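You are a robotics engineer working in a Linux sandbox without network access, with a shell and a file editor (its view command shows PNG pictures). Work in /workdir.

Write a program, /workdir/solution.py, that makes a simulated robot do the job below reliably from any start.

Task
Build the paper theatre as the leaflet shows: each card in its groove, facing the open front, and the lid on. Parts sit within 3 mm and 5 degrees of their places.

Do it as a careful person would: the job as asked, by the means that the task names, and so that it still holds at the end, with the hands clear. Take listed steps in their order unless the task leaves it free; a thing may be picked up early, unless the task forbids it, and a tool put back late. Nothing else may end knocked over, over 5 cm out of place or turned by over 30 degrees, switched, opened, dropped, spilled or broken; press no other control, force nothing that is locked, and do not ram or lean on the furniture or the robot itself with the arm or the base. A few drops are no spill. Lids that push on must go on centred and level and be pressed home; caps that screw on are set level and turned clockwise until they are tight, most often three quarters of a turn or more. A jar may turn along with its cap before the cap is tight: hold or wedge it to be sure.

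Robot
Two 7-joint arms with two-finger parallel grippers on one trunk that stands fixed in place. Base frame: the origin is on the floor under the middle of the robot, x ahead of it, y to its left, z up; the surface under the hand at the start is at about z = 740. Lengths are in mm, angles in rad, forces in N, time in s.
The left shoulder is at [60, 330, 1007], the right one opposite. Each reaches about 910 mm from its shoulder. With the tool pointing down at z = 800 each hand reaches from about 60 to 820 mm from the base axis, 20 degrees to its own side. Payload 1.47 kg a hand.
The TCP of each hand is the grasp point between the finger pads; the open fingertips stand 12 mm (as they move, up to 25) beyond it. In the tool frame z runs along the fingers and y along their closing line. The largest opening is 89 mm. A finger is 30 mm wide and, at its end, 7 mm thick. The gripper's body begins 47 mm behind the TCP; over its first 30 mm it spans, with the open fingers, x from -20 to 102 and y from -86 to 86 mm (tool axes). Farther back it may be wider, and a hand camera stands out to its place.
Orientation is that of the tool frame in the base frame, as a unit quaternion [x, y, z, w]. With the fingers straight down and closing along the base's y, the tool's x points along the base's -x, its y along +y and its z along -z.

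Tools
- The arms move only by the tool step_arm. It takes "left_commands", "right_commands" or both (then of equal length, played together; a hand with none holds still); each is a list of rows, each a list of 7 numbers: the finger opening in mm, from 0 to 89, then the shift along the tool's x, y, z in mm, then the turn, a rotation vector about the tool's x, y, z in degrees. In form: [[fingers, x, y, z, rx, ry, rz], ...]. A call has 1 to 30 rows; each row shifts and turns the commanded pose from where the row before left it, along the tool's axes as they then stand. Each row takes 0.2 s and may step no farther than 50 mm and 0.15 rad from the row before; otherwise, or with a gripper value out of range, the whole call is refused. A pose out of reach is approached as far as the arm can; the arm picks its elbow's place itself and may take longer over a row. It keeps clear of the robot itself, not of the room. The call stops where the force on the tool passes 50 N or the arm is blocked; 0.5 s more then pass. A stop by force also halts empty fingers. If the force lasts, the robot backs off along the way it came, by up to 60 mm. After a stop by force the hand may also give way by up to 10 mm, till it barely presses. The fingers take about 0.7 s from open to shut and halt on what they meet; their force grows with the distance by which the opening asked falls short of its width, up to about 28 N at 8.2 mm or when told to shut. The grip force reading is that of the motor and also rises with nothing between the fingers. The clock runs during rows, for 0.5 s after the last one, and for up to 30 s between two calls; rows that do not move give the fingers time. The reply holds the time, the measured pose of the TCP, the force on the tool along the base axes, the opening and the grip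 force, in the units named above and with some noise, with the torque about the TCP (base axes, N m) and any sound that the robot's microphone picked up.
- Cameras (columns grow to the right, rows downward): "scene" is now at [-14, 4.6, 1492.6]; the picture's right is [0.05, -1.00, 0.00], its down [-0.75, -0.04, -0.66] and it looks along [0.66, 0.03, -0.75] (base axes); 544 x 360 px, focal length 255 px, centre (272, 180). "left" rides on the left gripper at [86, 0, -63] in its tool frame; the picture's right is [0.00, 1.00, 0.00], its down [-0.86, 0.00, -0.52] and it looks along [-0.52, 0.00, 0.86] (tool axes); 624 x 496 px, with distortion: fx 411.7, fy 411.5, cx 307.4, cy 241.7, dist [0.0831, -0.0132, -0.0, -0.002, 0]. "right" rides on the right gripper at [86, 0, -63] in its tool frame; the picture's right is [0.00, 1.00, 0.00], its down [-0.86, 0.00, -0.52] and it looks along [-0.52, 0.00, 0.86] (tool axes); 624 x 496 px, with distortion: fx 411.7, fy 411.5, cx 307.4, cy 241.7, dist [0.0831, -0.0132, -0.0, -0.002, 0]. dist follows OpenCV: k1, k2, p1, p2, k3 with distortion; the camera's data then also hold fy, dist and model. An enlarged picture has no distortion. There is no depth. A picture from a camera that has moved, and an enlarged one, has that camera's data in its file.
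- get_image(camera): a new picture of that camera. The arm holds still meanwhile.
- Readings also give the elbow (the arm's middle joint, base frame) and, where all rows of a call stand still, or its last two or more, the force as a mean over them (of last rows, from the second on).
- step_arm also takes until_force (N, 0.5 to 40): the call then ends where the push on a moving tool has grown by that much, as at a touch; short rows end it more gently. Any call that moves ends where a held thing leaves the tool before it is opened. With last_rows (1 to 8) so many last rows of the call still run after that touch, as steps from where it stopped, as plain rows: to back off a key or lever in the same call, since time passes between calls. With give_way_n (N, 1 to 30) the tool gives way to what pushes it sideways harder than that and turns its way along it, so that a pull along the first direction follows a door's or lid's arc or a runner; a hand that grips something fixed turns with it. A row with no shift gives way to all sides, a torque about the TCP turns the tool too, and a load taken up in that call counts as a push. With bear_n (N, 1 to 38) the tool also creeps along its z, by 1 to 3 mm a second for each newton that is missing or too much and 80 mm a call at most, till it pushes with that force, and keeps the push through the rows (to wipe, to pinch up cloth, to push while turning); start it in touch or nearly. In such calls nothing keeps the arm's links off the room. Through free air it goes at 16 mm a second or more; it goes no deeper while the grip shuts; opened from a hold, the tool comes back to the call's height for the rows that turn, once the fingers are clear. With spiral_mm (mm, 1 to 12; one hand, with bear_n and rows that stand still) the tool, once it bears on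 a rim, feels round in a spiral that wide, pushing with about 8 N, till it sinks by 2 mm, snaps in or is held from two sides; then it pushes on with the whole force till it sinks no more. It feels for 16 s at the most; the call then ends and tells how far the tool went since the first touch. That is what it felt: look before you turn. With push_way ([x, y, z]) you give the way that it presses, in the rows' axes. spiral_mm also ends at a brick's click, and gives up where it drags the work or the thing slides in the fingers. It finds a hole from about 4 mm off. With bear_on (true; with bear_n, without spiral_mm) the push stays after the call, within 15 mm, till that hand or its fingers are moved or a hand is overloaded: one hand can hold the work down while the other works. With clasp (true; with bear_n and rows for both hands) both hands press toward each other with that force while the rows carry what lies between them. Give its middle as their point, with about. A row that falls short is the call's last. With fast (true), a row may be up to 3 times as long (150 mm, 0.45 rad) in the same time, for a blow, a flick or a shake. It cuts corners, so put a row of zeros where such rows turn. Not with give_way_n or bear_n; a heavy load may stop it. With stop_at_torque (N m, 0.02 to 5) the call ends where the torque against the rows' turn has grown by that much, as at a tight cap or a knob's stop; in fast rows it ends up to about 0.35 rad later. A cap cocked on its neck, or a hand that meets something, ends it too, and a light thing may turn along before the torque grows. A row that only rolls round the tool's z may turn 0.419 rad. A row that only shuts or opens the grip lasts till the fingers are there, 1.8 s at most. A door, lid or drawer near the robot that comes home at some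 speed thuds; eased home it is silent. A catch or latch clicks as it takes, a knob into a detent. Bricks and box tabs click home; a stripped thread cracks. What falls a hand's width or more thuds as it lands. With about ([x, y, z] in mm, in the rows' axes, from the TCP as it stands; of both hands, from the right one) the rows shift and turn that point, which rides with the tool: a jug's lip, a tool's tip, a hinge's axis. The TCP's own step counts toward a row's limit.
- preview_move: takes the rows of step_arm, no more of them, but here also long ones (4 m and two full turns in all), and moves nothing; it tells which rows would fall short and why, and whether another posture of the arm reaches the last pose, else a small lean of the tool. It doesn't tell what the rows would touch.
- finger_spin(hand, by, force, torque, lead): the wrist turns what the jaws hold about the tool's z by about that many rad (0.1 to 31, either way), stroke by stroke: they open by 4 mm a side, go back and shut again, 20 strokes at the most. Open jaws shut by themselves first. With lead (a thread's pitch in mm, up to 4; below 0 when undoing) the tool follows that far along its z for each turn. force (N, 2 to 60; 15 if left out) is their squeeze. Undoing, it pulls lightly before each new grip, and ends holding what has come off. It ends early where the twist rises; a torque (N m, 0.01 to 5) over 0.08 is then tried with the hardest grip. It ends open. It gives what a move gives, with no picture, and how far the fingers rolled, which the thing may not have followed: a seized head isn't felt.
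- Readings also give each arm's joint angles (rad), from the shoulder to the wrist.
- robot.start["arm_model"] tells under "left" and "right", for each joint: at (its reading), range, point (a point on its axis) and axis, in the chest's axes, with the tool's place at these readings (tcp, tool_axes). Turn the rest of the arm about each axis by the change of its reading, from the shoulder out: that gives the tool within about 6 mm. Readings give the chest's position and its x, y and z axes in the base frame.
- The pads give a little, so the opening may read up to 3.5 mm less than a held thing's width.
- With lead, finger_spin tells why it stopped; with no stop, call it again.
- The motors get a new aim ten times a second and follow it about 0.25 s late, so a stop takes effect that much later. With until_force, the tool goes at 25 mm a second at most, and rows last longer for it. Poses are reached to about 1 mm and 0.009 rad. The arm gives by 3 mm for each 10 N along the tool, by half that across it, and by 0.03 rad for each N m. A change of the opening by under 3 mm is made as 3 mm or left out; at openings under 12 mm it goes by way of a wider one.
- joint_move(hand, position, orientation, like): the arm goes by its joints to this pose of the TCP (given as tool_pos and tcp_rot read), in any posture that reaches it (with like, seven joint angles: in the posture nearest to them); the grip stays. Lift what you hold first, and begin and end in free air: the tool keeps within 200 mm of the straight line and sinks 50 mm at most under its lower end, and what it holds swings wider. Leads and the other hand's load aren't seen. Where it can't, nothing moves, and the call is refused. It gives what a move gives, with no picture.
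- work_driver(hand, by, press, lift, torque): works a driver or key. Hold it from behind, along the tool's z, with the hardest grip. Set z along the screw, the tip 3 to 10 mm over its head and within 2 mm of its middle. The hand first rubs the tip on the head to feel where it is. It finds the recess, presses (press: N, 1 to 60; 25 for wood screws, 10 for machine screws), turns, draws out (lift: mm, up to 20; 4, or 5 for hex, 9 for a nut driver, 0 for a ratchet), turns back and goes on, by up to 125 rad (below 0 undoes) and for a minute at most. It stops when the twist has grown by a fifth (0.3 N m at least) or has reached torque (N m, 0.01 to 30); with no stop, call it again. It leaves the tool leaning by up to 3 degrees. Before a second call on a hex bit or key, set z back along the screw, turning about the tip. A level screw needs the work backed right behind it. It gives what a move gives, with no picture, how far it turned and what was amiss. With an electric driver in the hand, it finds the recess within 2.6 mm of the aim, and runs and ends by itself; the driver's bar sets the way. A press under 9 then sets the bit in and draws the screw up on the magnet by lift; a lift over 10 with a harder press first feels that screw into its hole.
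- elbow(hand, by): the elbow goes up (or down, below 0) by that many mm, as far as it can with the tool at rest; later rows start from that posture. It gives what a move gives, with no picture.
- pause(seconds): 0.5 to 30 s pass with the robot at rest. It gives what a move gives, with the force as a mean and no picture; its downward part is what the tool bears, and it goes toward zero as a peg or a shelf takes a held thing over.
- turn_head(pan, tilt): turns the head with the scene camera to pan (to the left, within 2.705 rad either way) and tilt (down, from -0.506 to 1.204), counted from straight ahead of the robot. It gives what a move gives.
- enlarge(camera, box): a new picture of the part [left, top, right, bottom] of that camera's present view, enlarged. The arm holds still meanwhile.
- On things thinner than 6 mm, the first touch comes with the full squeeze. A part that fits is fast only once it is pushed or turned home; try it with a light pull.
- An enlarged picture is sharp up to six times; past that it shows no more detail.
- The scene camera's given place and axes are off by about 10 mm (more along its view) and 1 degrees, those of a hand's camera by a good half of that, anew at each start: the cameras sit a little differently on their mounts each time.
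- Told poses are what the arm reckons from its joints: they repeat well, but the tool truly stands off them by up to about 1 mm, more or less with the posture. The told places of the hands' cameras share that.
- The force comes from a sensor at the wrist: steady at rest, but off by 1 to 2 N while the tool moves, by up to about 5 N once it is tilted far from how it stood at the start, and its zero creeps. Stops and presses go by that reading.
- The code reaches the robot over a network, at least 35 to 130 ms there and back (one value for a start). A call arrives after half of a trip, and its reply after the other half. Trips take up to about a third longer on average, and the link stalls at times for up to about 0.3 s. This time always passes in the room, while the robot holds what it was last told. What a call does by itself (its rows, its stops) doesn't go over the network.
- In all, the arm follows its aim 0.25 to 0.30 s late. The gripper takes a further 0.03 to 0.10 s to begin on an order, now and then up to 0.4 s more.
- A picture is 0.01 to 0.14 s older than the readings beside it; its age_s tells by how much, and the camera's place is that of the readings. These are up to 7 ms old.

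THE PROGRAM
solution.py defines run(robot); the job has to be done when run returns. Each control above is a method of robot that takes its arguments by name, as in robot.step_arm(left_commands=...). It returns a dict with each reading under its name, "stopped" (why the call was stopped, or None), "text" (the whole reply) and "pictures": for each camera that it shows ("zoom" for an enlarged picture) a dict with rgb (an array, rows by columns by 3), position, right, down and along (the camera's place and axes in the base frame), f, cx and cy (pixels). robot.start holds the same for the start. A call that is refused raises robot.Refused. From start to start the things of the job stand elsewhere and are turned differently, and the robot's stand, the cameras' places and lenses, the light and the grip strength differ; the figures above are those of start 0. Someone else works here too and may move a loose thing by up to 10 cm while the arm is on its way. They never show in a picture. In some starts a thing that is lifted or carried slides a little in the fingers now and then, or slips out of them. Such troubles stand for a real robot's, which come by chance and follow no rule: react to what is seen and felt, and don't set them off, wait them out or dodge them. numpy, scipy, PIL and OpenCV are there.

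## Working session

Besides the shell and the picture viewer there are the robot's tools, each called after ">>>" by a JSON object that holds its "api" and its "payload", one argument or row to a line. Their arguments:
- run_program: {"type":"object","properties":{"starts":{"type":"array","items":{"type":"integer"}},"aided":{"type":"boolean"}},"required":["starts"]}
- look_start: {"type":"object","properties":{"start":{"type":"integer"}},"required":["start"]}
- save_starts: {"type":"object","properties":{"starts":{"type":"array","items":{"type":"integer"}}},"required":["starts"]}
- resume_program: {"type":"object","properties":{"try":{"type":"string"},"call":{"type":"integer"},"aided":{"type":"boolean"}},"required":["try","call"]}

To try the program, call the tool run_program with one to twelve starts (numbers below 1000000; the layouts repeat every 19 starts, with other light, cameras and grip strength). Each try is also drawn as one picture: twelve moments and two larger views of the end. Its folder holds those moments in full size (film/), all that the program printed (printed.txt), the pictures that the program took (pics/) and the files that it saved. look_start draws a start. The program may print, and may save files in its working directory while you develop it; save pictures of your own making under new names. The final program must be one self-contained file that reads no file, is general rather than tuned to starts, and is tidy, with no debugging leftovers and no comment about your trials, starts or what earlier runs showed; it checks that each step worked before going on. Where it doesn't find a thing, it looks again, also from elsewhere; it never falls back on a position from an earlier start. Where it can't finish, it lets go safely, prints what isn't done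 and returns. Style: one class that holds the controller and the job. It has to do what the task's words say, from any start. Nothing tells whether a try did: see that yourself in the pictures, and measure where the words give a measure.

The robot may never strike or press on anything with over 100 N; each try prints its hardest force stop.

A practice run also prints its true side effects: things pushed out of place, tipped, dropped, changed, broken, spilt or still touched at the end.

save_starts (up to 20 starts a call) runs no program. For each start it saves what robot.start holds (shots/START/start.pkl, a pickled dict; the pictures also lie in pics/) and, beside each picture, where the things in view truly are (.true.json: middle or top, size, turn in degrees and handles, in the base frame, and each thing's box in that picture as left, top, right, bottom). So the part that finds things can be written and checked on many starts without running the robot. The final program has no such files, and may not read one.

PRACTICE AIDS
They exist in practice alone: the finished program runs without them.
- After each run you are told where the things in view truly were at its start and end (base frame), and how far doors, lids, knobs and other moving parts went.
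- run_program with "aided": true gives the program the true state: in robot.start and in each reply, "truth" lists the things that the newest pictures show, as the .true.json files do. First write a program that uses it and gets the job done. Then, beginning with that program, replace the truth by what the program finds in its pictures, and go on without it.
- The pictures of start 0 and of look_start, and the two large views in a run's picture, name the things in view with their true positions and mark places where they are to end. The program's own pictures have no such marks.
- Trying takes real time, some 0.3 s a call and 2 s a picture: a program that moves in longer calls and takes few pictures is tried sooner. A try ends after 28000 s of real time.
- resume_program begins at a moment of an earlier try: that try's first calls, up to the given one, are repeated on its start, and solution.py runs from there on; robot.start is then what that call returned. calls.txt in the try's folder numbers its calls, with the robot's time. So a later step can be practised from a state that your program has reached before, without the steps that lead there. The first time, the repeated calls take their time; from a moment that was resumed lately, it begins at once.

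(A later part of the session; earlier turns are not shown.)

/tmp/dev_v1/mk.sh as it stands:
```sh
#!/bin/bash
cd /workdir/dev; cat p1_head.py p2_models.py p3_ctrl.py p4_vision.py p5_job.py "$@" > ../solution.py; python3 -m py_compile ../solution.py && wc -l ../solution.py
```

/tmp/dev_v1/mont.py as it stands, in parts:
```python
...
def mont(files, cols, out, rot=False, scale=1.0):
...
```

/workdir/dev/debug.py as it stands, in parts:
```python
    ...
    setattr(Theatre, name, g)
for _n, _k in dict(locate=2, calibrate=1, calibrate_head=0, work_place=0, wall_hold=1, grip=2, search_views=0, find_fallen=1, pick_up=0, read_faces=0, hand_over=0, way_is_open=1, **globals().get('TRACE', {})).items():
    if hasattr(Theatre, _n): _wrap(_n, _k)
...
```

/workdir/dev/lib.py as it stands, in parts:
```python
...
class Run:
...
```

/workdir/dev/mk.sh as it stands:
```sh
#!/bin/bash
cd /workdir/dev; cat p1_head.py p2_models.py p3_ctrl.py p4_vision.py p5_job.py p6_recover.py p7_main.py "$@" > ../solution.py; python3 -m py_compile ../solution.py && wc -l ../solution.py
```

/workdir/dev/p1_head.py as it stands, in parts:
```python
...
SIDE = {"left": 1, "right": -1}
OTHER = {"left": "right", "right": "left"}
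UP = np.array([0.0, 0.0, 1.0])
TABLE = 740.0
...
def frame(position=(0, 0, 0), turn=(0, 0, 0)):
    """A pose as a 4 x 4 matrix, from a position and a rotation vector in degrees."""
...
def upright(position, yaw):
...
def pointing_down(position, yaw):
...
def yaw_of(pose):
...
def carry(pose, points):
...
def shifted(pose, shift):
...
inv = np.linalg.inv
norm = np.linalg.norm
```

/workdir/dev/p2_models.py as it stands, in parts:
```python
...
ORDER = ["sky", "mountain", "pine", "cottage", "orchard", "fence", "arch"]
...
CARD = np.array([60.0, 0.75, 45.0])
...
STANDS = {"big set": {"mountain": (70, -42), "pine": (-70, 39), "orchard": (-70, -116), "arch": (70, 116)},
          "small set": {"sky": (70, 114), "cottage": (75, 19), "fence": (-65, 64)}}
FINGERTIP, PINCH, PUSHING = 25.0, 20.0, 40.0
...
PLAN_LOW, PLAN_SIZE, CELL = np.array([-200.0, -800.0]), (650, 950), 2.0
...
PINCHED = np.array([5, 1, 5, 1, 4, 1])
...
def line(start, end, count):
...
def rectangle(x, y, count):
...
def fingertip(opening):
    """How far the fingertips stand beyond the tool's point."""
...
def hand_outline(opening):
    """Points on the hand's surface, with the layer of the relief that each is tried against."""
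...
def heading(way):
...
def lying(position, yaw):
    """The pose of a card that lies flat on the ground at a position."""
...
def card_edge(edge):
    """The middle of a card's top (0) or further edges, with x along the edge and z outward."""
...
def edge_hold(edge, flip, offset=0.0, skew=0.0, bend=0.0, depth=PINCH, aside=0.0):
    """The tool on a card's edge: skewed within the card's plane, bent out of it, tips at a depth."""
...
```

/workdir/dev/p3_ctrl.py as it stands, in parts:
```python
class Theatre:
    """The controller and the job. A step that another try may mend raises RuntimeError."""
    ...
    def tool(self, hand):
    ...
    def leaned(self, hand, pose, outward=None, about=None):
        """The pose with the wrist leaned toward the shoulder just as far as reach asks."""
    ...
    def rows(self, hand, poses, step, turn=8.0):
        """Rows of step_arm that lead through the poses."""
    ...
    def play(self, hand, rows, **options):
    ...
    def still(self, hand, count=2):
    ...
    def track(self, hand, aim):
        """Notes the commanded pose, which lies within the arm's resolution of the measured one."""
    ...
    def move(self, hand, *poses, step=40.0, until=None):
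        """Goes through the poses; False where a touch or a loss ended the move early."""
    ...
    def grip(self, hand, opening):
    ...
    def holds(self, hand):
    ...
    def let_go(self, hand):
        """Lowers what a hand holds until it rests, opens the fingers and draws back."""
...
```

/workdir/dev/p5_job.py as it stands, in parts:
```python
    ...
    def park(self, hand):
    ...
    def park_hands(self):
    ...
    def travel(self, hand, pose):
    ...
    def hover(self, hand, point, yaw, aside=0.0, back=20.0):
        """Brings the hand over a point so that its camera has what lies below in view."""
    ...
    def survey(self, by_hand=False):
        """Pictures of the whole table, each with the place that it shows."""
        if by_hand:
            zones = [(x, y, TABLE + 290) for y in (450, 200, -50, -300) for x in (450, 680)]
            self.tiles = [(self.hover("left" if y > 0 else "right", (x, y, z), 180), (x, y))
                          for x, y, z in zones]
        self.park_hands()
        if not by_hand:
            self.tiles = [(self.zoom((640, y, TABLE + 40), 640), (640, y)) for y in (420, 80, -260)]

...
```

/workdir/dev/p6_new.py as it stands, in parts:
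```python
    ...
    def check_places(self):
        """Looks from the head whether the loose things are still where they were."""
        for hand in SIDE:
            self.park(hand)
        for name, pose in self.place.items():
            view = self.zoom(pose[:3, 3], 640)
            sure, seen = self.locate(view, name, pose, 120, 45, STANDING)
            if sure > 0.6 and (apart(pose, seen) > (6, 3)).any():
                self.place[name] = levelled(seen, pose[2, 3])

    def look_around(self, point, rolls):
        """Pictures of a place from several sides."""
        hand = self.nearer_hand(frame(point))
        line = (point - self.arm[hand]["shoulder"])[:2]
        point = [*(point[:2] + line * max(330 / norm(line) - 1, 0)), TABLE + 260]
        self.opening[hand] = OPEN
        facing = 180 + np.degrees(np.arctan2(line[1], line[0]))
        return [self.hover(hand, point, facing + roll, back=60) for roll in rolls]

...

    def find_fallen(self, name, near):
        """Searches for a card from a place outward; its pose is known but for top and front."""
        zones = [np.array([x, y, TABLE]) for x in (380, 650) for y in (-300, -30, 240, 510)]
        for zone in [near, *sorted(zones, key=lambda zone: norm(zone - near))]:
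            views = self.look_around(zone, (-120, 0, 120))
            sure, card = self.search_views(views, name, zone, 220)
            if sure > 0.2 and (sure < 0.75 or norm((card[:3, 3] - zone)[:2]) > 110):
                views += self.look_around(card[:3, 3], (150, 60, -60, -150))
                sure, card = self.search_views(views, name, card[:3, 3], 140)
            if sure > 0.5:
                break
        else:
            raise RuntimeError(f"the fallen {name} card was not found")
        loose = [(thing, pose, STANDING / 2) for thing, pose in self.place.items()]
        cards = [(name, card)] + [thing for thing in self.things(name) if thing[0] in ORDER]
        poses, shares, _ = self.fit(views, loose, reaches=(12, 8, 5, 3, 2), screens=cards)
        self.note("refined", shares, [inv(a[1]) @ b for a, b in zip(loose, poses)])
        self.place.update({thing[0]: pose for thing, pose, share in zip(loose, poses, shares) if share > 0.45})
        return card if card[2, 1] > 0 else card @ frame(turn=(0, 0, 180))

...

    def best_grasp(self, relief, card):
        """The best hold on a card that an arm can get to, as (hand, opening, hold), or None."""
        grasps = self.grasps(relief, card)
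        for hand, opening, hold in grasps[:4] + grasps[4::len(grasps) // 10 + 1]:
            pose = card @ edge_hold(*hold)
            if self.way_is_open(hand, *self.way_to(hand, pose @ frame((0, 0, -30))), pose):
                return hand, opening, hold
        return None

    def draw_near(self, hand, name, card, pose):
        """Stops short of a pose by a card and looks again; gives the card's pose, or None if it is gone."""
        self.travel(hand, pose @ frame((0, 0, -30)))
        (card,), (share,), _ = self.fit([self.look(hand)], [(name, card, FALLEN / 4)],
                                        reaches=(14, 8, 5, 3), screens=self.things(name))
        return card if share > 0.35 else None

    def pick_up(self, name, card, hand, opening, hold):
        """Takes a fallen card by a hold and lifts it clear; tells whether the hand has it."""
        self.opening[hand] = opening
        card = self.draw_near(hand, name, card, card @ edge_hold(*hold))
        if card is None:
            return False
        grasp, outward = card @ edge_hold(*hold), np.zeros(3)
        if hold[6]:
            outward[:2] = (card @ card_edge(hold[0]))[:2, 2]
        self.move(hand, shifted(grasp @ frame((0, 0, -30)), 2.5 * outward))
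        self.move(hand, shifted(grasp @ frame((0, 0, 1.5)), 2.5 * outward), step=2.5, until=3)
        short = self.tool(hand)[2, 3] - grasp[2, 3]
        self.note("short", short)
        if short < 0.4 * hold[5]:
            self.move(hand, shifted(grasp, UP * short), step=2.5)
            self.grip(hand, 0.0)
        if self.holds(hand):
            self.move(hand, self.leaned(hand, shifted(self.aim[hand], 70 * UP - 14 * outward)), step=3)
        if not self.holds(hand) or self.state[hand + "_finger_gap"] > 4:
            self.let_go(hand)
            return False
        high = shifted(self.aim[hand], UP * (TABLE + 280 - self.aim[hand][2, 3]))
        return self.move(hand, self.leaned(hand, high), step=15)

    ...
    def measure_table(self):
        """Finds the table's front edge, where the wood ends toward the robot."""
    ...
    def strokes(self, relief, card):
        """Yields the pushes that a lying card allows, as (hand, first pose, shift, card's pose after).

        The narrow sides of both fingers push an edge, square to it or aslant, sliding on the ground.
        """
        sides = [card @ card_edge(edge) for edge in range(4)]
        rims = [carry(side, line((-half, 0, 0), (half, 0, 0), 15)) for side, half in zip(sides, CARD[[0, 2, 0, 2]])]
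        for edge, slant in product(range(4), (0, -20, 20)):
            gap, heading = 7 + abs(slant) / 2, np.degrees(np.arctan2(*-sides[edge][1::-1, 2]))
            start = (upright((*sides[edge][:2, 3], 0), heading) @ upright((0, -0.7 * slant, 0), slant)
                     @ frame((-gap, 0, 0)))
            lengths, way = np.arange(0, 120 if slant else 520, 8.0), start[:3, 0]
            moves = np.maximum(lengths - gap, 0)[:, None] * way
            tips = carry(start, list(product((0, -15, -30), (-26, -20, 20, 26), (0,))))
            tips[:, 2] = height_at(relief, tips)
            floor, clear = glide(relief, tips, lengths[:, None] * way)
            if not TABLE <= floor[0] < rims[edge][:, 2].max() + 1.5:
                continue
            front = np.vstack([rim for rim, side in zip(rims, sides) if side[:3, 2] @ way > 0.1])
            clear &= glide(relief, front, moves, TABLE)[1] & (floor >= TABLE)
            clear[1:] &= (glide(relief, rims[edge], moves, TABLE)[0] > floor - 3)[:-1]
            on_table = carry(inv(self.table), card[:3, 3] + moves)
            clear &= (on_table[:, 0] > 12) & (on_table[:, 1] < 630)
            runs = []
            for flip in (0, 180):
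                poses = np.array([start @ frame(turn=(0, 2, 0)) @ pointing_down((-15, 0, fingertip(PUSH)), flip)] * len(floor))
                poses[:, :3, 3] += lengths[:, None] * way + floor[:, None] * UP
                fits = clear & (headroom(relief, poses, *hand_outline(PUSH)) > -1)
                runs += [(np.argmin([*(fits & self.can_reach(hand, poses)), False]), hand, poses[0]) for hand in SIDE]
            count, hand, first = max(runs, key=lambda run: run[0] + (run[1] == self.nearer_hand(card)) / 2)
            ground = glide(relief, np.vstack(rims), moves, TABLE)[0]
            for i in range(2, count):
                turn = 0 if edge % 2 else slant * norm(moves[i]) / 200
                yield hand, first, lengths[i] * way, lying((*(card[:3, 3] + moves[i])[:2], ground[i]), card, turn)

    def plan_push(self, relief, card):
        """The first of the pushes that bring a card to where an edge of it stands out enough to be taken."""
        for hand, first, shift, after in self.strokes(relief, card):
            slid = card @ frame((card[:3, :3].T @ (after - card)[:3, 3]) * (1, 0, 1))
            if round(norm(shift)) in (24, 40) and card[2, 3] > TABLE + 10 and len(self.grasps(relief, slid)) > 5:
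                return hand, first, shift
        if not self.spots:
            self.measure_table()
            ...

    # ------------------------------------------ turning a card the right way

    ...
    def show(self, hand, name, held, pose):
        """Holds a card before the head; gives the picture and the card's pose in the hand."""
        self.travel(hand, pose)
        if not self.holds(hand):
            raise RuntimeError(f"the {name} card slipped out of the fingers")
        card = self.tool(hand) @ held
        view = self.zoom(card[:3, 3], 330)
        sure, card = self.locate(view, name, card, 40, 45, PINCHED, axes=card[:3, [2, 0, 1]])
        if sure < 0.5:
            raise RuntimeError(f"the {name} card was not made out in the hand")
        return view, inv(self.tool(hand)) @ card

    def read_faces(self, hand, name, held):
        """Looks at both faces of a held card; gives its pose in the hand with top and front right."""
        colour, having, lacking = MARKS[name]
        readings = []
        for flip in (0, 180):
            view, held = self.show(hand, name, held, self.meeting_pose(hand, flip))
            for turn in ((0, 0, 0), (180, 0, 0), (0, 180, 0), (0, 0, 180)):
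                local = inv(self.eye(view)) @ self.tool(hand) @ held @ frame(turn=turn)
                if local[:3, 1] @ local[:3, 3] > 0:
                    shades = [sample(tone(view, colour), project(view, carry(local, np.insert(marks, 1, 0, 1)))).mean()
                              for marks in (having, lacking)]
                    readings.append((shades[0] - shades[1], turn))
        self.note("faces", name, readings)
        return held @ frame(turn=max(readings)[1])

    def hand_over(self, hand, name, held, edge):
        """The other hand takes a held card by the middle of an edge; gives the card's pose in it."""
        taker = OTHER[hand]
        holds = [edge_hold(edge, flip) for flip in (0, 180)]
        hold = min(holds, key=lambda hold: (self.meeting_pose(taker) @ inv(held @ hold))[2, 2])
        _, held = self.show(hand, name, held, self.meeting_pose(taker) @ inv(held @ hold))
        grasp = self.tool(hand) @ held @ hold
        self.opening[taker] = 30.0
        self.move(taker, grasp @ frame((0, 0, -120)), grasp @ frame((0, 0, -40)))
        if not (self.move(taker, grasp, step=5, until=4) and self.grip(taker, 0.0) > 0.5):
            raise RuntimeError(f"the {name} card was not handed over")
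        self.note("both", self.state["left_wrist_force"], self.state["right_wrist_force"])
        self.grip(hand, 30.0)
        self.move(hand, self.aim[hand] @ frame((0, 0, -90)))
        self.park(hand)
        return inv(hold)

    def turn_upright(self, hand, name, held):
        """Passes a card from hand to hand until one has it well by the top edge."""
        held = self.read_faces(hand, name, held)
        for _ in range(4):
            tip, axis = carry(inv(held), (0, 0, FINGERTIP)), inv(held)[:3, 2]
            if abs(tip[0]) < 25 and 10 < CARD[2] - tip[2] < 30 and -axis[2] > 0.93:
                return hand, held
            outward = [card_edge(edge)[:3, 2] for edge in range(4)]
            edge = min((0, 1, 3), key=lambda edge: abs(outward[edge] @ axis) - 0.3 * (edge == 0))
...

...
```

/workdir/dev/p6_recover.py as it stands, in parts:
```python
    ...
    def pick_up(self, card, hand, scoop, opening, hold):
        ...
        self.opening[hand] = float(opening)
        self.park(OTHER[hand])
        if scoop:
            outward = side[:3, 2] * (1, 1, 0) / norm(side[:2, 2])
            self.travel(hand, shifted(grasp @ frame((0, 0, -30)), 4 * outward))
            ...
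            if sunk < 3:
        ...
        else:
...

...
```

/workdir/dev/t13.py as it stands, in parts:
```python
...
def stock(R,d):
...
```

```bash
cd /workdir/dev; python3 - <<'E'
def sub(s,a,b,n=1):
    assert s.count(a)>=1,a
    return s.replace(a,b) if n==0 else s.replace(a,b,n)
s=open('p6_new.py').read()
s=sub(s,'''        for hand in SIDE:
            self.park(hand)
''','''        self.park_hands()
''')
s=sub(s,'''    def look_around(self, point, rolls):''','''    def zones(self):
        """Places to search: where a part was last, and then all over the table."""
        zones = [np.array([x, y, TABLE]) for x in (380, 650) for y in (-300, -30, 240, 510)]
        return [self.last_seen, *sorted(zones, key=lambda zone: norm(zone - self.last_seen))]

    def look_around(self, point, rolls):''')
s=sub(s,'''        facing = 180 + np.degrees(np.arctan2(line[1], line[0]))
        return [self.hover(hand, point, facing + roll, back=60) for roll in rolls]''','''        return [self.hover(hand, point, heading(line) + 180 + roll, back=60) for roll in rolls]''')
s=sub(s,'''    def find_fallen(self, name, near):
        """Searches for a card from a place outward; its pose is known but for top and front."""
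        zones = [np.array([x, y, TABLE]) for x in (380, 650) for y in (-300, -30, 240, 510)]
        for zone in [near, *sorted(zones, key=lambda zone: norm(zone - near))]:
''','''    def find_fallen(self, name):
        """Searches for a card; gives its pose, but for which edge is its top and which face its front."""
        for zone in self.zones():
''')
s=sub(s,'raise RuntimeError(f"the fallen {name} card was not found")','raise LookupError(f"the {name} card was not found")')
s=sub(s,'''        return card if card[2, 1] > 0''','''        self.last_seen = card[:3, 3]
        return card if card[2, 1] > 0''')
s=sub(s,'''    def best_grasp(self, relief, card):
        """The best hold on a card that an arm can get to, as (hand, opening, hold), or None."""
        grasps = self.grasps(relief, card)
''','''    def best_grasp(self, relief, card, missed=()):
        """The best hold that an arm can get to and that is unlike those missed, as (hand, opening, hold)."""
        grasps = [grasp for grasp in self.grasps(relief, card)
                  if all(norm((card @ edge_hold(*grasp[2]) - pose)[:3, 3]) > 15 for pose in missed)]
''')
s=sub(s,'''        if self.holds(hand):
            self.move(hand, self.leaned(hand, shifted(self.aim[hand], 70 * UP''','''        if self.holds(hand) and self.state[hand + "_finger_gap"] < 12:
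            self.move(hand, self.leaned(hand, shifted(self.aim[hand], 70 * UP''')
s=sub(s,"        self.travel(hand, pose @ frame((0, 0, -30)))\n","        self.park(OTHER[hand])\n        self.travel(hand, pose @ frame((0, 0, -30)))\n")
s=sub(s,'''            gap, heading = 7 + abs(slant) / 2, np.degrees(np.arctan2(*-sides[edge][1::-1, 2]))
            start = (upright((*sides[edge][:2, 3], 0), heading) @ upright((0, -0.7 * slant, 0), slant)
                     @ frame((-gap, 0, 0)))
''','''            gap = 7 + abs(slant) / 2
            start = (upright((*sides[edge][:2, 3], 0), heading(-sides[edge][:3, 2]))
                     @ upright((0, -0.7 * slant, 0), slant) @ frame((-gap, 0, 0)))
''')
s=sub(s,'''                poses = np.array([start @ frame(turn=(0, 2, 0)) @ pointing_down((-15, 0, fingertip(PUSH)), flip)] * len(floor))
''','''                first = start @ frame(turn=(0, 2, 0)) @ pointing_down((-15, 0, fingertip(PUSHING)), flip)
                poses = np.tile(first, (len(floor), 1, 1))
''')
s=sub(s,"hand_outline(PUSH)","hand_outline(PUSHING)")
s=sub(s,'''                turn = 0 if edge % 2 else slant * norm(moves[i]) / 200
                yield hand, first, lengths[i] * way, lying((*(card[:3, 3] + moves[i])[:2], ground[i]), card, turn)
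''','''                yaw = heading(card[:3, 0]) + (0 if edge % 2 else slant * norm(moves[i]) / 200)
                yield hand, first, lengths[i] * way, lying((*(card[:3, 3] + moves[i])[:2], ground[i]), yaw)
''')
a=s.index("    def plan_push(self, relief, card):"); b=s.index("    # ------------------------------------------ turning a card the right way")
s=s[:a]+'''    def plan_nudge(self, relief, card):
        """A short push after which an edge of a card that lies on something stands out enough to be taken."""
        best = 5, None
        for *push, after in self.strokes(relief, card):
            if round(norm(push[2])) in (24, 40):
                slid = card @ frame(carry(inv(card), after[:3, 3]) * (1, 0, 1))
                best = max(best, (len(self.grasps(relief, slid)), push), key=lambda result: result[0])
        return best[1]

    def plan_route(self, relief, card):
        """The first of a few pushes that bring a card part way over the table's edge, where a hand gets at it."""
        queue, seen = [(0.0, 0, 0, False, card, None)], set()
        while queue and len(seen) < 12000:
            _, _, pushes, there, card, first = heappop(queue)
            if there and len(self.grasps(relief, card)) > 5:
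                return first
            for *push, after in self.strokes(relief, card):
                x, y, _ = carry(inv(self.table), after[:3, 3])
                aside = max(np.abs(self.edge_places - y).min() - 25, 0)
                there = x < 24 and not aside
                key = (x // 14, y // 24, yaw_of(after @ frame(turn=(90, 0, 0))) // 6, there)
                if key not in seen:
                    seen.add(key)
                    rest = 0 if there else 1 + np.hypot(x, aside) / 150
                    heappush(queue, (pushes + rest, len(seen), pushes + 1, there, after, first or push))
        return None

    def plan_push(self, name, card):
        """The next push for a card that no hand can take as it lies, as (hand, first pose, shift)."""
        push = self.plan_nudge(self.relief(name), card) if card[2, 3] > TABLE + 10 else None
        if push is None:
            if self.edge_places is None:
                self.measure_table()
                self.park_hands()
                relief = self.relief(name)
                self.edge_places = np.array([y for y in (-50, 0, 50, 550, 600) if y == 600
                                             or self.best_grasp(relief, self.table @ lying((18, y, 0), 90))])
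            push = self.plan_route(self.relief(name), card)
        if push is None or card[2, 1] < 0.9:
            raise LookupError(f"no way was found to get at the {name} card")
        return push

    def push(self, name, card, hand, first, shift):
        """Sets the fingertips down behind a card and slides them over the ground."""
        self.opening[hand] = PUSHING
        seen = self.draw_near(hand, name, card, first)
        if seen is None or norm((seen - card)[:2, 3]) > 4:
            return
        self.move(hand, shifted(first, UP * 6))
        touched = not self.move(hand, shifted(first, UP * -5), step=1.5, until=3)
        self.note("touched", touched, self.tool(hand)[:3, 3] - first[:3, 3])
        if touched and abs(self.tool(hand)[2, 3] - first[2, 3]) < 3:
            self.play(hand, self.still(hand, 4), bear_n=6)
            self.track(hand, self.tool(hand))
            last = shifted(first, shift + UP * (self.aim[hand][2, 3] - first[2, 3]))
            self.play(hand, self.rows(hand, [last], 8) + self.still(hand), bear_n=6)
            self.track(hand, self.tool(hand))
            self.last_seen = card[:3, 3] + shift
        self.move(hand, *[shifted(self.aim[hand], UP * up - 3 * shift / norm(shift)) for up in (3, 30)])

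    def recover_card(self, name):
        """Takes up a card that has fallen or stuck; gives the hand that has it."""
        self.check_places()
        missed = []
        for _ in range(18):
            card = self.find_fallen(name)
            grasp = self.best_grasp(self.relief(name), card, missed)
            self.note("grasp", grasp)
            if grasp is None:
                self.push(name, card, *self.plan_push(name, card))
            elif self.pick_up(name, card, *grasp):
                return grasp[0]
            else:
                missed.append(card @ edge_hold(*grasp[2]))
        raise LookupError(f"the {name} card could not be taken up")

'''+s[b:]
s=sub(s,'''        self.travel(hand, pose)
        if not self.holds(hand):''','''        self.travel(hand, pose)
        if not self.holds(hand):''')
s=sub(s,"card, 40, 45, PINCHED","card, 60, 90, PINCHED")
s=sub(s,'''    def read_faces(self, hand, name, held):''','''    def read_faces(self, hand, name):''')
s=sub(s,"        readings = []\n","        held, readings = inv(edge_hold(0, 0)), []\n")
s=sub(s,'''        if not (self.move(taker, grasp, step=5, until=4) and self.grip(taker, 0.0) > 0.5):
''','''        if not (self.move(taker, grasp, step=5, until=4) and self.grip(taker, 0.0) > 0.5):
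            self.let_go(taker)
''')
a=s.index("    def turn_upright(self, hand, name, held):")
s=s[:a]+'''    def regain_card(self, name):
        """Gets a card, held askew or fallen, well by its top edge; gives the hand and the card's pose in it."""
        hand = next(filter(self.holds, SIDE), None) or self.recover_card(name)
        held = self.read_faces(hand, name)
        for _ in range(4):
            tip, axis = carry(inv(held), (0, 0, FINGERTIP)), inv(held)[:3, 2]
            if abs(tip[0]) < 25 and 10 < CARD[2] - tip[2] < 30 and -axis[2] > 0.93:
                return hand, held
            outward = [card_edge(edge)[:3, 2] for edge in range(4)]
            edge = min((0, 1, 3), key=lambda edge: abs(outward[edge] @ axis) - 0.3 * (edge == 0))
            hand, held = OTHER[hand], self.hand_over(hand, name, held, edge)
        raise RuntimeError(f"the {name} card could not be turned upright")
'''
open('p6_recover.py','w').write(s)
E
rm p6_new.py; ./mk.sh
cat > t16.py <<'E'
from t13 import *
import sys
data=pickle.load(open('fallen.pkl','rb'))
def job(a):
    k,edge=a; d,p=data[k]
    R=Run(d['run']); R(d['ids'][0]); stock(R,d); t=R.t
    if p[2,1]<0: p=p@frame(turn=(0,0,180))
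    front=min(carry(t.place[b],rectangle(140,150,8))[:,0].min() for b in STANDS)
    x=float(np.clip(front-edge,170,300)); t.table=upright((x,0,TABLE),0); t.edge_places=np.array([550,600]+([-50,0,50] if x>250 else []))
    rel=t.relief(d['name']); out=f"{k:2} {d['name']:8} {p[0,3]:4.0f} {p[1,3]:4.0f} z{p[2,3]-740:3.0f} yaw {heading(p[:3,0])%180:3.0f} edge {x:.0f}:"
    t0=time.time()
    if t.grasps(rel,p): return out+' direct'
    if p[2,3]>750 and t.plan_nudge(rel,p): return out+f' nudge {time.time()-t0:.0f}s'
    for n in range(14):
        push=t.plan_route(rel,p)
        if push is None: out+=' NONE'; break
        p=[af for h,f,sh,af in t.strokes(rel,p) if h==push[0] and np.allclose(f,push[1]) and np.allclose(sh,push[2])][0]
        out+=f" {push[0][0]}({p[0,3]:.0f},{p[1,3]:.0f})"
        if t.grasps(rel,p): out+=' OK'; break
    return out+f' {time.time()-t0:.0f}s'
if __name__=='__main__':
    with mp.Pool(2) as P:
        for r in P.imap(job,[(k,230) for k in (3,6,7,8,15,18,23,26,30,32,33,36)]): print(r,flush=True)
E
python3 t16.py
```

```text
1537 ../solution.py
 3 fence     295   30 z  6 yaw  88 edge 207: l(309,535) l(228,567) OK 2s
 6 cottage   536 -169 z 18 yaw  86 edge 223: nudge 2s
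 7 orchard   419  278 z  4 yaw  90 edge 223: l(417,607) l(240,606) OK 2s
 8 arch      306   59 z  1 yaw  72 edge 223: l(303,146) l(300,241) l(410,577) l(249,629) OK 6s
15 mountain  556  176 z  5 yaw  14 edge 187: NONE 1s
18 orchard   342  238 z  1 yaw 135 edge 187: l(305,317) r(370,347) l(207,556) OK 6s
23 sky       625 -291 z 19 yaw  90 edge 176: NONE 0s
26 orchard   506  234 z  7 yaw   6 edge 176: l(496,196) l(407,193) l(405,266) l(370,354) l(315,630) l(196,606) OK 8s
30 orchard   398  293 z  0 yaw  91 edge 226: l(394,582) l(249,580) OK 2s
32 arch      716  407 z 14 yaw  97 edge 226: nudge 3s
33 sky       569 -140 z 15 yaw  88 edge 180: NONE 0s
36 fence     543  -44 z 14 yaw  70 edge 180: nudge 1s
```

```bash
cd /workdir/dev; cat > t17.py <<'E'
from t13 import *
import sys
data=pickle.load(open('fallen.pkl','rb')); ims=[]
for k in map(int,sys.argv[1:]):
    d,p=data[k]; R=Run(d['run']); v=R(d['ids'][1]); stock(R,d); t=R.t
    if p[2,1]<0: p=p@frame(turn=(0,0,180))
    rel=t.relief(d['name']); c=((p[:2,3]-PLAN_LOW)/CELL).astype(int); n=100
    h=rel[0][c[0]-n:c[0]+n,c[1]-n:c[1]+n]-TABLE
    im=cv2.resize(cv2.applyColorMap(np.clip(np.sqrt(np.maximum(h,0))*24,0,255).astype(np.uint8),cv2.COLORMAP_VIRIDIS),None,fx=2.48,fy=2.48,interpolation=0)
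    px=lambda q:np.round((((q[...,:2]-PLAN_LOW)/CELL-c+n+.5)*2.48)[...,::-1]).astype(np.int32)
    cv2.polylines(im,[px(carry(p,[(60,0,45),(-60,0,45),(-60,0,-45),(60,0,-45)]))],True,(0,0,255),1)
    for hand,first,sh,af in t.strokes(rel,p): cv2.circle(im,tuple(px(af[:3,3]).tolist()),2,(255,255,255),-1)
    ims+=[cv2.copyMakeBorder(im[::-1,::-1],0,0,0,128,0),v['rgb'][:,:,::-1]]
    print(k,[round(carry(p@card_edge(e),(0,0,0))[2]-TABLE,1) for e in range(4)])
mont(ims[::2]+ims[1::2],len(ims)//2,'m.png',scale=0.7)
E
python3 t17.py 15 23 33
```

```text
15 [np.float64(1.3), np.float64(6.2), np.float64(9.1), np.float64(4.2)]
23 [np.float64(19.0), np.float64(19.1), np.float64(18.4), np.float64(18.4)]
33 [np.float64(22.5), np.float64(14.7), np.float64(7.0), np.float64(14.7)]
```

View /workdir/dev/m.png

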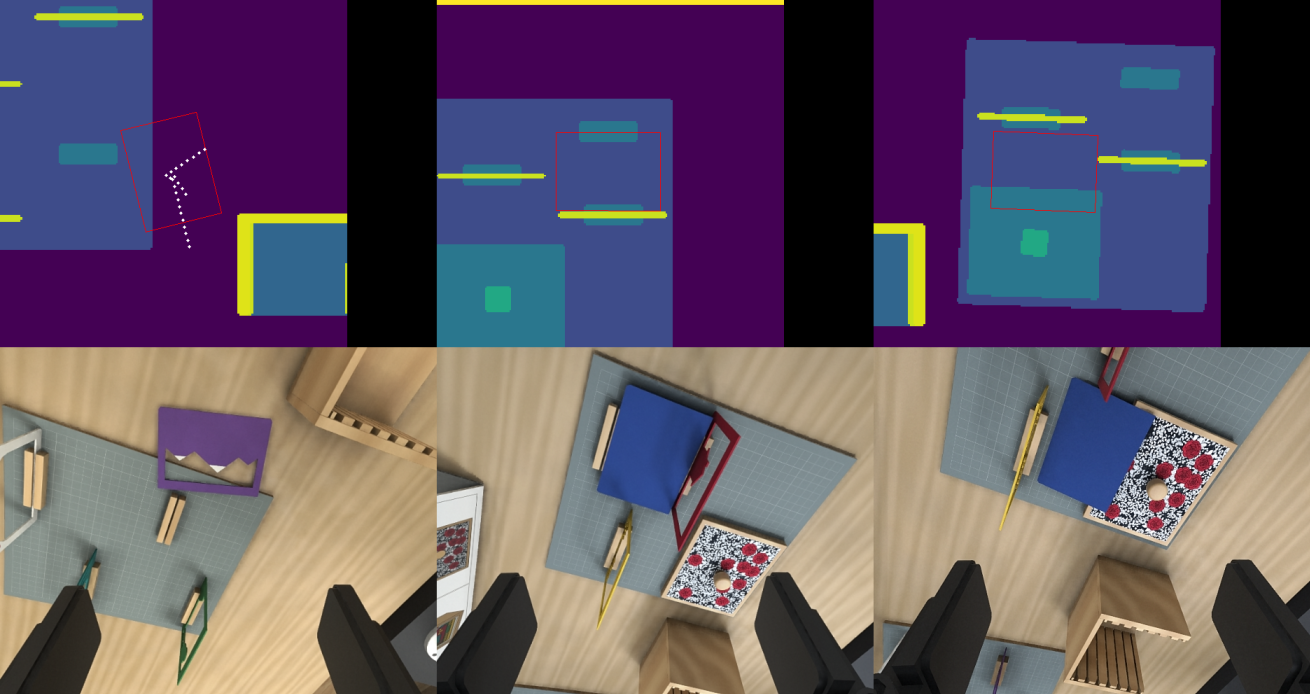

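```bash
cd /workdir/dev; sed -i 's/find_fallen=1, pick_up=0, read_faces=0, hand_over=0, way_is_open=1/find_fallen=1, pick_up=0, read_faces=0, hand_over=0, measure_table=0, plan_push=0, draw_near=0, card_is_seated=1/; s/dict(locate=2, calibrate=1, calibrate_head=0, work_place=0, wall_hold=1, grip=2,/dict(locate=2, grip=2,/' debug.py
cat > inj.py <<'E'

def _inject(plan_fn):
    line_up, play = Theatre.line_up, Theatre.play
    def lu(self, hand, name, held, goal):
        if not hasattr(self, 'todo'):
            self.rng = np.random.default_rng(int(abs(self.robot.start['left_tool_pos'][0]) * 10)); self.todo = plan_fn(self.rng); self.note('PLAN', list(self.todo))
        if name in self.todo: self.todo.remove(name); self.armed = name
        return line_up(self, hand, name, held, goal)
    def pl(self, hand, rows, **o):
        name = getattr(self, 'armed', None)
        if not name: return play(self, hand, rows, **o)
        self.armed = None; n = len(rows) - 2; k = int(self.rng.integers(0, max(1, int(n * SHARE)) + 1))
        rows = [list(r) for r in rows + self.still(hand, 3)]
        for r in rows[k:]: r[0] = 45.0 if name == 'lid' else 14.0
        play(self, hand, rows[:k + 3]); self.rest(1.0); play(self, hand, self.still(hand, 4))
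        self.note('INJECT', name, f'{k}/{n}', self.tool(hand)[:3, 3]); return False
    Theatre.line_up, Theatre.play = lu, pl
_ff = Theatre.find_fallen
def _ff2(self, name):
    r = _ff(self, name); th = [t for t in self.state.get('truth') or [] if name in t['name']]
    if th: self.note('  true', th[0]['centre'], th[0]['yaw'], th[0]['tilt'], 'found', r[:3, 3], heading(r[:3, 0]), np.degrees(np.arccos(r[2, 1])))
    return r
Theatre.find_fallen = _ff2
E
cat > x14.py <<'E'
SHARE = 1.0
_inject(lambda rng: [str(n) for n in rng.choice(ORDER, 2, replace=False)] + ['lid'])
E
cat > sm.sh <<'E'
#!/bin/bash
# summary of a batch: ./sm.sh 036
for d in /workdir/runs/$1_*; do echo "== $(basename $d) $(tail -n1 $d/log.txt)"; grep -E "INJECT|RAISED|  true| grasp |pick_up|plan_push|fallen lid|lid on|Error|SOUND.*thud|limit${2:+|$2}" $d/log.txt | sed -E 's/^[0-9.]+ //; s/\.[0-9]{2}//g' | cut -c1-${3:-130}; done
E
chmod +x sm.sh; ./mk.sh debug.py inj.py x14.py
```

```text
1612 ../solution.py
```

>>> {"api": "run_program", "payload": {
  "starts": [140,141,142,143,144,145],
  "aided": true
}}

```text
start 140: the program ran to its end; ended at 344 s after 167 calls; force stops 0; side effects: none; picture: runs/036_start140/film.png
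truly, at the start (base frame, mm): theatre case middle [649.0, 111.0, 791.0], turned -41.0 degrees; sky card middle [712.0, -306.0, 791.0], turned -101.0 degrees; mountain card middle [615.0, 307.0, 791.0], turned -91.0 degrees; pine card middle [698.0, 445.0, 791.0], turned -91.0 degrees; cottage card middle [618.0, -292.0, 791.0], turned -101.0 degrees; orchard card middle [543.0, 448.0, 791.0], turned -91.0 degrees; fence card middle [690.0, -164.0, 791.0], turned -101.0 degrees; arch card middle [773.0, 304.0, 791.0], turned -91.0 degrees; theatre lid middle [547.0, -146.0, 763.0], turned -101.0 degrees
truly, at the end (base frame, mm): theatre case middle [440.0, 30.0, 791.0], turned -90.0 degrees; sky card middle [483.0, 29.0, 797.0], turned -90.0 degrees; mountain card middle [467.0, 29.0, 797.0], turned -90.0 degrees; pine card middle [452.0, 29.0, 797.0], turned -90.0 degrees; cottage card middle [537.0, -225.0, 758.0], turned -94.0 degrees; orchard card middle [543.0, 448.0, 791.0], turned -91.0 degrees; fence card middle [697.0, -169.0, 791.0], turned -102.0 degrees; arch card middle [773.0, 304.0, 791.0], turned -91.0 degrees; theatre lid middle [555.0, -149.0, 763.0], turned -102.0 degrees; paper theatre parts board middle [658.0, 376.0, 749.0], turned -91.0 degrees; paper theatre parts board middle [621.0, -220.0, 749.0], turned -102.0 degrees
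Trying again, as the sky slipped out of the fingers.
Trying again, as the cottage slipped out of the fingers.
Given up, as no way was found to get at the cottage card. Not in place: cottage, orchard, fence, arch, lid.

start 141: the program ran to its end; ended at 192 s after 98 calls; force stops 0; side effects: none; picture: runs/036_start141/film.png
truly, at the start (base frame, mm): theatre case middle [589.0, 114.0, 791.0], turned -29.0 degrees; sky card middle [700.0, -297.0, 791.0], turned -97.0 degrees; mountain card middle [560.0, 286.0, 791.0], turned -88.0 degrees; pine card middle [634.0, 429.0, 791.0], turned -88.0 degrees; cottage card middle [605.0, -289.0, 791.0], turned -97.0 degrees; orchard card middle [480.0, 423.0, 791.0], turned -88.0 degrees; fence card middle [668.0, -156.0, 791.0], turned -97.0 degrees; arch card middle [718.0, 292.0, 791.0], turned -88.0 degrees; theatre lid middle [524.0, -148.0, 763.0], turned -97.0 degrees; paper theatre parts board middle [599.0, 358.0, 749.0], turned -88.0 degrees
truly, at the end (base frame, mm): theatre case middle [450.0, 30.0, 791.0], turned -90.0 degrees; sky card middle [492.0, 30.0, 797.0], turned -90.0 degrees; mountain card middle [514.0, 284.0, 753.0], turned -88.0 degrees; pine card middle [634.0, 429.0, 791.0], turned -88.0 degrees; cottage card middle [605.0, -289.0, 791.0], turned -97.0 degrees; orchard card middle [480.0, 423.0, 791.0], turned -88.0 degrees; fence card middle [668.0, -156.0, 791.0], turned -97.0 degrees; arch card middle [718.0, 292.0, 791.0], turned -88.0 degrees; theatre lid middle [524.0, -148.0, 763.0], turned -97.0 degrees; paper theatre parts board middle [599.0, 358.0, 749.0], turned -88.0 degrees; paper theatre parts board middle [596.0, -213.0, 749.0], turned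 -97.0 degrees
Trying again, as the mountain slipped out of the fingers.
Given up, as no way was found to get at the mountain card. Not in place: mountain, pine, cottage, orchard, fence, arch, lid.

start 142: the program ran to its end; ended at 607 s after 374 calls; force stops 0; side effects: none; picture: runs/036_start142/film.png
truly, at the start (base frame, mm): theatre case middle [650.0, 60.0, 791.0], turned 3.0 degrees; sky card middle [702.0, -240.0, 791.0], turned -68.0 degrees; mountain card middle [561.0, 268.0, 791.0], turned -80.0 degrees; pine card middle [615.0, 419.0, 791.0], turned -80.0 degrees; cottage card middle [616.0, -280.0, 791.0], turned -68.0 degrees; orchard card middle [463.0, 392.0, 791.0], turned -80.0 degrees; fence card middle [606.0, -133.0, 791.0], turned -68.0 degrees; arch card middle [717.0, 295.0, 791.0], turned -80.0 degrees; theatre lid middle [468.0, -212.0, 763.0], turned -64.0 degrees; paper theatre parts board middle [571.0, -217.0, 749.0], turned -68.0 degrees
truly, at the end (base frame, mm): theatre case middle [459.0, 18.0, 791.0], turned -95.0 degrees; sky card middle [492.0, -487.0, 743.0], turned -93.0 degrees; mountain card middle [561.0, 268.0, 791.0], turned -80.0 degrees; pine card middle [615.0, 419.0, 791.0], turned -80.0 degrees; cottage card middle [640.0, -259.0, 791.0], turned -70.0 degrees; orchard card middle [463.0, 392.0, 791.0], turned -80.0 degrees; fence card middle [494.0, -431.0, 744.0], turned -95.0 degrees; arch card middle [717.0, 295.0, 791.0], turned -80.0 degrees; theatre lid middle [504.0, -207.0, 763.0], turned -65.0 degrees; paper theatre parts board middle [589.0, 344.0, 749.0], turned -80.0 degrees; paper theatre parts board middle [599.0, -201.0, 749.0], turned -70.0 degrees
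Trying again, as the sky slipped out of the fingers.
Trying again, as the sky card would not go into its groove.
Trying again, as the sky card would not go into its groove.
Trying again, as the sky card would not go into its groove.
Trying again, as the sky card would not go into its groove.
Trying again, as the sky card would not go into its groove.
Given up, as the sky card could not be seated. Not in place: sky, mountain, pine, cottage, orchard, fence, arch, lid.

start 143: the program ran to its end; ended at 703 s after 332 calls; force stops 0; side effects: none; picture: runs/036_start143/film.png
truly, at the start (base frame, mm): theatre case middle [688.0, 86.0, 791.0], turned 98.0 degrees; sky card middle [729.0, -320.0, 791.0], turned -93.0 degrees; mountain card middle [607.0, 259.0, 791.0], turned -88.0 degrees; pine card middle [682.0, 402.0, 791.0], turned -88.0 degrees; cottage card middle [634.0, -321.0, 791.0], turned -93.0 degrees; orchard card middle [527.0, 397.0, 791.0], turned -88.0 degrees; fence card middle [685.0, -183.0, 791.0], turned -93.0 degrees; arch card middle [765.0, 264.0, 791.0], turned -88.0 degrees; theatre lid middle [522.0, -187.0, 763.0], turned -66.0 degrees
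truly, at the end (base frame, mm): theatre case middle [450.0, 56.0, 791.0], turned -90.0 degrees; sky card middle [493.0, 56.0, 797.0], turned -90.0 degrees; mountain card middle [477.0, 56.0, 797.0], turned -90.0 degrees; pine card middle [463.0, 56.0, 797.0], turned -90.0 degrees; cottage card middle [447.0, 56.0, 797.0], turned -90.0 degrees; orchard card middle [432.0, 55.0, 797.0], turned -90.0 degrees; fence card middle [417.0, 55.0, 797.0], turned -90.0 degrees; arch card middle [403.0, 56.0, 797.0], turned -90.0 degrees; theatre lid middle [512.0, -148.0, 765.0], turned 112.0 degrees; paper theatre parts board middle [645.0, 331.0, 749.0], turned -88.0 degrees; paper theatre parts board middle [619.0, -245.0, 749.0], turned -93.0 degrees
Trying again, as the mountain slipped out of the fingers.
Trying again, as the arch slipped out of the fingers.
Trying again, as the lid slipped out of the fingers.
Given up, as the lid was not found. Not in place: lid.

start 144: the program ran to its end; ended at 399 s after 190 calls; force stops 0; side effects: none; picture: runs/036_start144/film.png
truly, at the start (base frame, mm): theatre case middle [579.0, 79.0, 791.0], turned -93.0 degrees; sky card middle [722.0, -256.0, 791.0], turned -90.0 degrees; mountain card middle [561.0, 280.0, 791.0], turned -85.0 degrees; pine card middle [628.0, 426.0, 791.0], turned -85.0 degrees; cottage card middle [627.0, -260.0, 791.0], turned -90.0 degrees; orchard card middle [474.0, 413.0, 791.0], turned -85.0 degrees; fence card middle [672.0, -121.0, 791.0], turned -90.0 degrees; arch card middle [718.0, 294.0, 791.0], turned -85.0 degrees; theatre lid middle [529.0, -130.0, 763.0], turned -90.0 degrees; paper theatre parts board middle [608.0, -185.0, 749.0], turned -90.0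 degrees
truly, at the end (base frame, mm): theatre case middle [460.0, 60.0, 791.0], turned -89.0 degrees; sky card middle [502.0, 59.0, 797.0], turned -90.0 degrees; mountain card middle [496.0, 225.0, 747.0], turned -86.0 degrees; pine card middle [628.0, 426.0, 791.0], turned -85.0 degrees; cottage card middle [626.0, -260.0, 791.0], turned -90.0 degrees; orchard card middle [474.0, 413.0, 791.0], turned -85.0 degrees; fence card middle [674.0, -121.0, 791.0], turned -90.0 degrees; arch card middle [718.0, 294.0, 791.0], turned -85.0 degrees; theatre lid middle [529.0, -130.0, 763.0], turned -90.0 degrees; paper theatre parts board middle [596.0, 353.0, 749.0], turned -85.0 degrees; paper theatre parts board middle [608.0, -185.0, 749.0], turned -90.0 degrees
Trying again, as the sky slipped out of the fingers.
Trying again, as the mountain slipped out of the fingers.
Given up, as no way was found to get at the mountain card. Not in place: mountain, pine, cottage, orchard, fence, arch, lid.

start 145: the program ran to its end; ended at 67 s after 33 calls; force stops 0; side effects: none; picture: runs/036_start145/film.png
truly, at the start (base frame, mm): theatre case middle [606.0, 139.0, 791.0], turned -87.0 degrees; sky card middle [708.0, -189.0, 791.0], turned -89.0 degrees; mountain card middle [571.0, 417.0, 791.0], turned -93.0 degrees; pine card middle [658.0, 553.0, 791.0], turned -93.0 degrees; cottage card middle [613.0, -196.0, 791.0], turned -89.0 degrees; orchard card middle [503.0, 560.0, 791.0], turned -93.0 degrees; fence card middle [655.0, -55.0, 791.0], turned -89.0 degrees; arch card middle [729.0, 409.0, 791.0], turned -93.0 degrees; theatre lid middle [509.0, -51.0, 763.0], turned -104.0 degrees; paper theatre parts board middle [593.0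, -121.0, 749.0], turned -89.0 degrees
truly, at the end (base frame, mm): theatre case middle [606.0, 139.0, 791.0], turned -87.0 degrees; sky card middle [708.0, -189.0, 791.0], turned -89.0 degrees; mountain card middle [571.0, 417.0, 791.0], turned -93.0 degrees; pine card middle [658.0, 553.0, 791.0], turned -93.0 degrees; cottage card middle [613.0, -196.0, 791.0], turned -89.0 degrees; orchard card middle [503.0, 560.0, 791.0], turned -93.0 degrees; fence card middle [655.0, -55.0, 791.0], turned -89.0 degrees; arch card middle [729.0, 409.0, 791.0], turned -93.0 degrees; theatre lid middle [509.0, -51.0, 763.0], turned -104.0 degrees; paper theatre parts board middle [616.0, 485.0, 749.0], turned -93.0 degrees
Given up, as the case was not found. Not in place: sky, mountain, pine, cottage, orchard, fence, arch, lid.
```

```bash
cd /workdir/dev; ./sm.sh 036
```

```text
== 036_start140 real 262
#60 INJECT sky 4/15 [628 -184 975]
#73   true [681 -271 783] -117 35 found [682 -270 783] -117 54
#74 grasp [right 28 [0 180 -25 -20 0 20 0]]
#83 pick_up -> True
#146 INJECT cottage 5/14 [535 -135 974]
#159   true [537 -225 758] -94 91 found [538 -224 757] 85 9
#159 grasp None
== 036_start141 real 180
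#76 INJECT mountain 2/11 [534 209 975]
#89   true [514 284 753] -88 98 found [514 282 752] -87 8
#89 grasp None
== 036_start142 real 576
#70   true [645 -191 788] -72 22 found [645 -190 787] 108 67
#71 grasp [right 28 [2 0 0 0 0 20 0]]
#80 pick_up -> True
== 036_start143 real 540
#80 INJECT mountain 7/11 [478 52 974]
#93   true [519 136 787] -89 15 found [518 136 786] -88 75
#94 grasp [left 28 [0 0 -12 0 0 20 0]]
#102 pick_up -> True
#205 INJECT arch 0/15 [760 263 974]
#218   true [805 266 771] -88 74 found [804 266 770] 91 15
#219 grasp [left 18 [1 0 8 0 42 14 8]]
#227 pick_up -> True
#261 INJECT lid 10/14 [454 52 944]
#264 lid on 0 <7 14 0 0 -0 0>
#275 fallen lid 0 0 <507 87 757 -3 6 -88>
#282 fallen lid 0 0 <527 53 759 2 4 -89>
#289 fallen lid 0 0 <478 56 849 4 -4 -82>
#296 fallen lid 0 0 <435 53 842 3 -2 -2>
#303 fallen lid 0 0 <682 252 756 -1 1 -178>
#310 fallen lid 0 0 <531 -326 745 -0 -0 -2>
#316 fallen lid 0 0 <518 -313 745 0 -0 -92>
#325 fallen lid 0 0 <543 401 752 -5 -4 -88>
#331 fallen lid 0 0 <605 416 750 -0 -8 -177>
== 036_start144 real 321
#60 INJECT sky 11/14 [491 54 969]
#73   true [513 34 785] -89 6 found [512 33 784] 91 83
#74 grasp [left 28 [2 0 0 0 0 20 0]]
#86 pick_up -> False
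#124   true [523 36 785] -90 7 found [522 35 784] 90 82
#125 grasp [right 14 [3 0 0 -40 0 8 0]]
#136 pick_up -> True
#170 INJECT mountain 4/10 [510 129 975]
#183   true [496 225 747] -86 90 found [495 225 746] 93 0
#183 grasp None
== 036_start145 real 79
```

```bash
cd /workdir/dev; cut -c1-120 ../runs/036_start145/log.txt | head -30; python3 - <<'E'
from lib import *
R=Run('036_start145')
mont([cv2.resize(R(i)['rgb'][:,:,::-1],(624,420)) for i in (0,1,2,4)],2,'m.png',scale=0.8)
E
```

```text
10.1 #9 locate view1:scene case -> [0.28 <618.53 247.34 741.06 -0.31 -1.04 -5.52>]
10.1 #9 locate view2:scene case -> [0.42 <608.96 145.41 735.06 2.02 3.03 -87.42>]
10.1 #9 locate view3:scene case -> [0.17 <440.63 -174.94 746.36 1.85 -1.87 -179.76>]
10.1 #12 locate view4:scene case -> [0.28 <620.87 248.64 736.36 -0.81 -0.31 -5.03>]
10.1 #12 locate view5:scene case -> [0.45 <610.32 145.71 733.43 1.80 2.95 -87.49>]
10.1 #12 locate view6:scene case -> [0.17 <442.86 -175.80 743.76 2.27 -1.93 -179.76>]
51.9 #30 locate view7:left case -> [0.04 <242.92 509.58 747.85 3.60 1.85 -179.36>]
51.9 #30 locate view8:left case -> [0.04 <447.65 557.27 742.11 0.67 0.64 -8.04>]
51.9 #30 locate view9:left case -> [0.15 <221.79 408.27 741.35 1.00 -1.27 -175.75>]
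51.9 #30 locate view10:left case -> [0.18 <606.03 139.42 740.52 -0.21 2.57 -177.59>]
51.9 #30 locate view11:right case -> [0.13 <238.57 -242.99 739.34 0.27 0.69 -1.18>]
51.9 #30 locate view12:right case -> [0.41 <600.90 135.20 743.23 0.28 0.08 3.13>]
51.9 #30 locate view13:right case -> [0.09 <267.68 -379.32 741.46 -0.88 -0.98 -88.09>]
51.9 #30 locate view14:right case -> [0.09 <615.82 -323.97 742.12 -0.11 0.01 -3.22>]
51.9 #33 locate view15:scene case -> [0.27 <617.96 247.25 742.24 -0.22 -1.23 -5.45>]
51.9 #33 locate view16:scene case -> [0.41 <606.46 145.64 737.42 2.41 3.56 -87.11>]
51.9 #33 locate view17:scene case -> [0.16 <443.96 -175.82 742.49 2.47 -1.26 -179.50>]
real 79
```

View /workdir/dev/m.png

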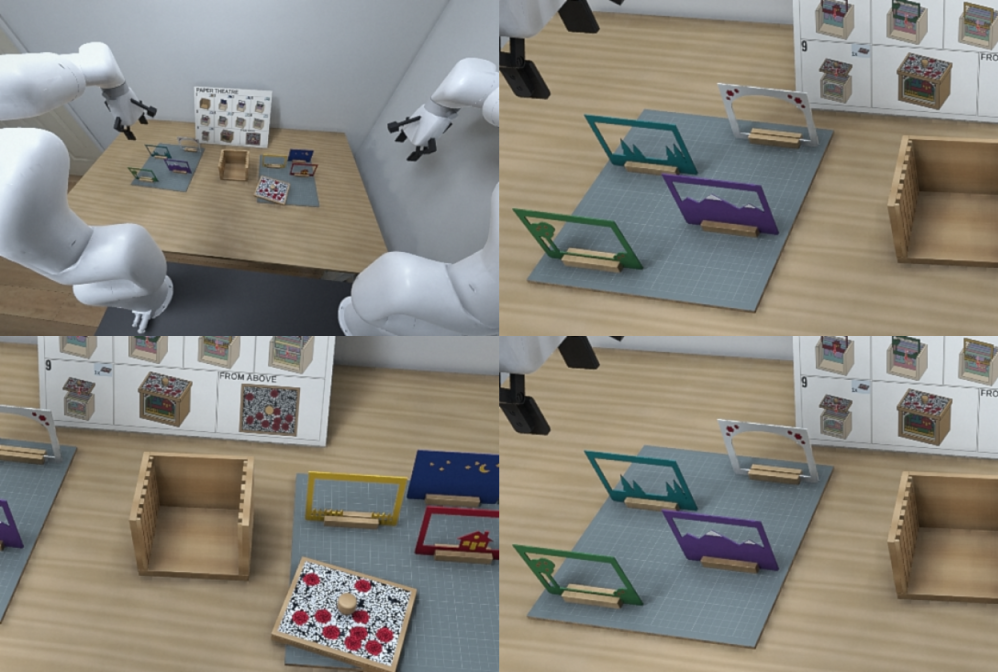

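>>> {"api": "save_starts", "payload": {
  "starts": [145,200,201,202,203,204,205,206,207,208,209,210,211,212,213,214,215,216,217,218]
}}

```text
shots/145: start.pkl, pics/000_scene.true.json, pics/000_right.true.json, pics/000_left.true.json
shots/200: start.pkl, pics/000_scene.true.json, pics/000_right.true.json, pics/000_left.true.json
shots/201: start.pkl, pics/000_scene.true.json, pics/000_right.true.json, pics/000_left.true.json
shots/202: start.pkl, pics/000_scene.true.json, pics/000_right.true.json, pics/000_left.true.json
shots/203: start.pkl, pics/000_scene.true.json, pics/000_right.true.json, pics/000_left.true.json
shots/204: start.pkl, pics/000_scene.true.json, pics/000_right.true.json, pics/000_left.true.json
shots/205: start.pkl, pics/000_scene.true.json, pics/000_right.true.json, pics/000_left.true.json
shots/206: start.pkl, pics/000_scene.true.json, pics/000_right.true.json, pics/000_left.true.json
shots/207: start.pkl, pics/000_scene.true.json, pics/000_right.true.json, pics/000_left.true.json
shots/208: start.pkl, pics/000_scene.true.json, pics/000_right.true.json, pics/000_left.true.json
shots/209: start.pkl, pics/000_scene.true.json, pics/000_right.true.json, pics/000_left.true.json
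shots/210: start.pkl, pics/000_scene.true.json, pics/000_right.true.json, pics/000_left.true.json
shots/211: start.pkl, pics/000_scene.true.json, pics/000_right.true.json, pics/000_left.true.json
shots/212: start.pkl, pics/000_scene.true.json, pics/000_right.true.json, pics/000_left.true.json
shots/213: start.pkl, pics/000_scene.true.json, pics/000_right.true.json, pics/000_left.true.json
shots/214: start.pkl, pics/000_scene.true.json, pics/000_right.true.json, pics/000_left.true.json
shots/215: start.pkl, pics/000_scene.true.json, pics/000_right.true.json, pics/000_left.true.json
shots/216: start.pkl, pics/000_scene.true.json, pics/000_right.true.json, pics/000_left.true.json
shots/217: start.pkl, pics/000_scene.true.json, pics/000_right.true.json, pics/000_left.true.json
shots/218: start.pkl, pics/000_scene.true.json, pics/000_right.true.json, pics/000_left.true.json
```

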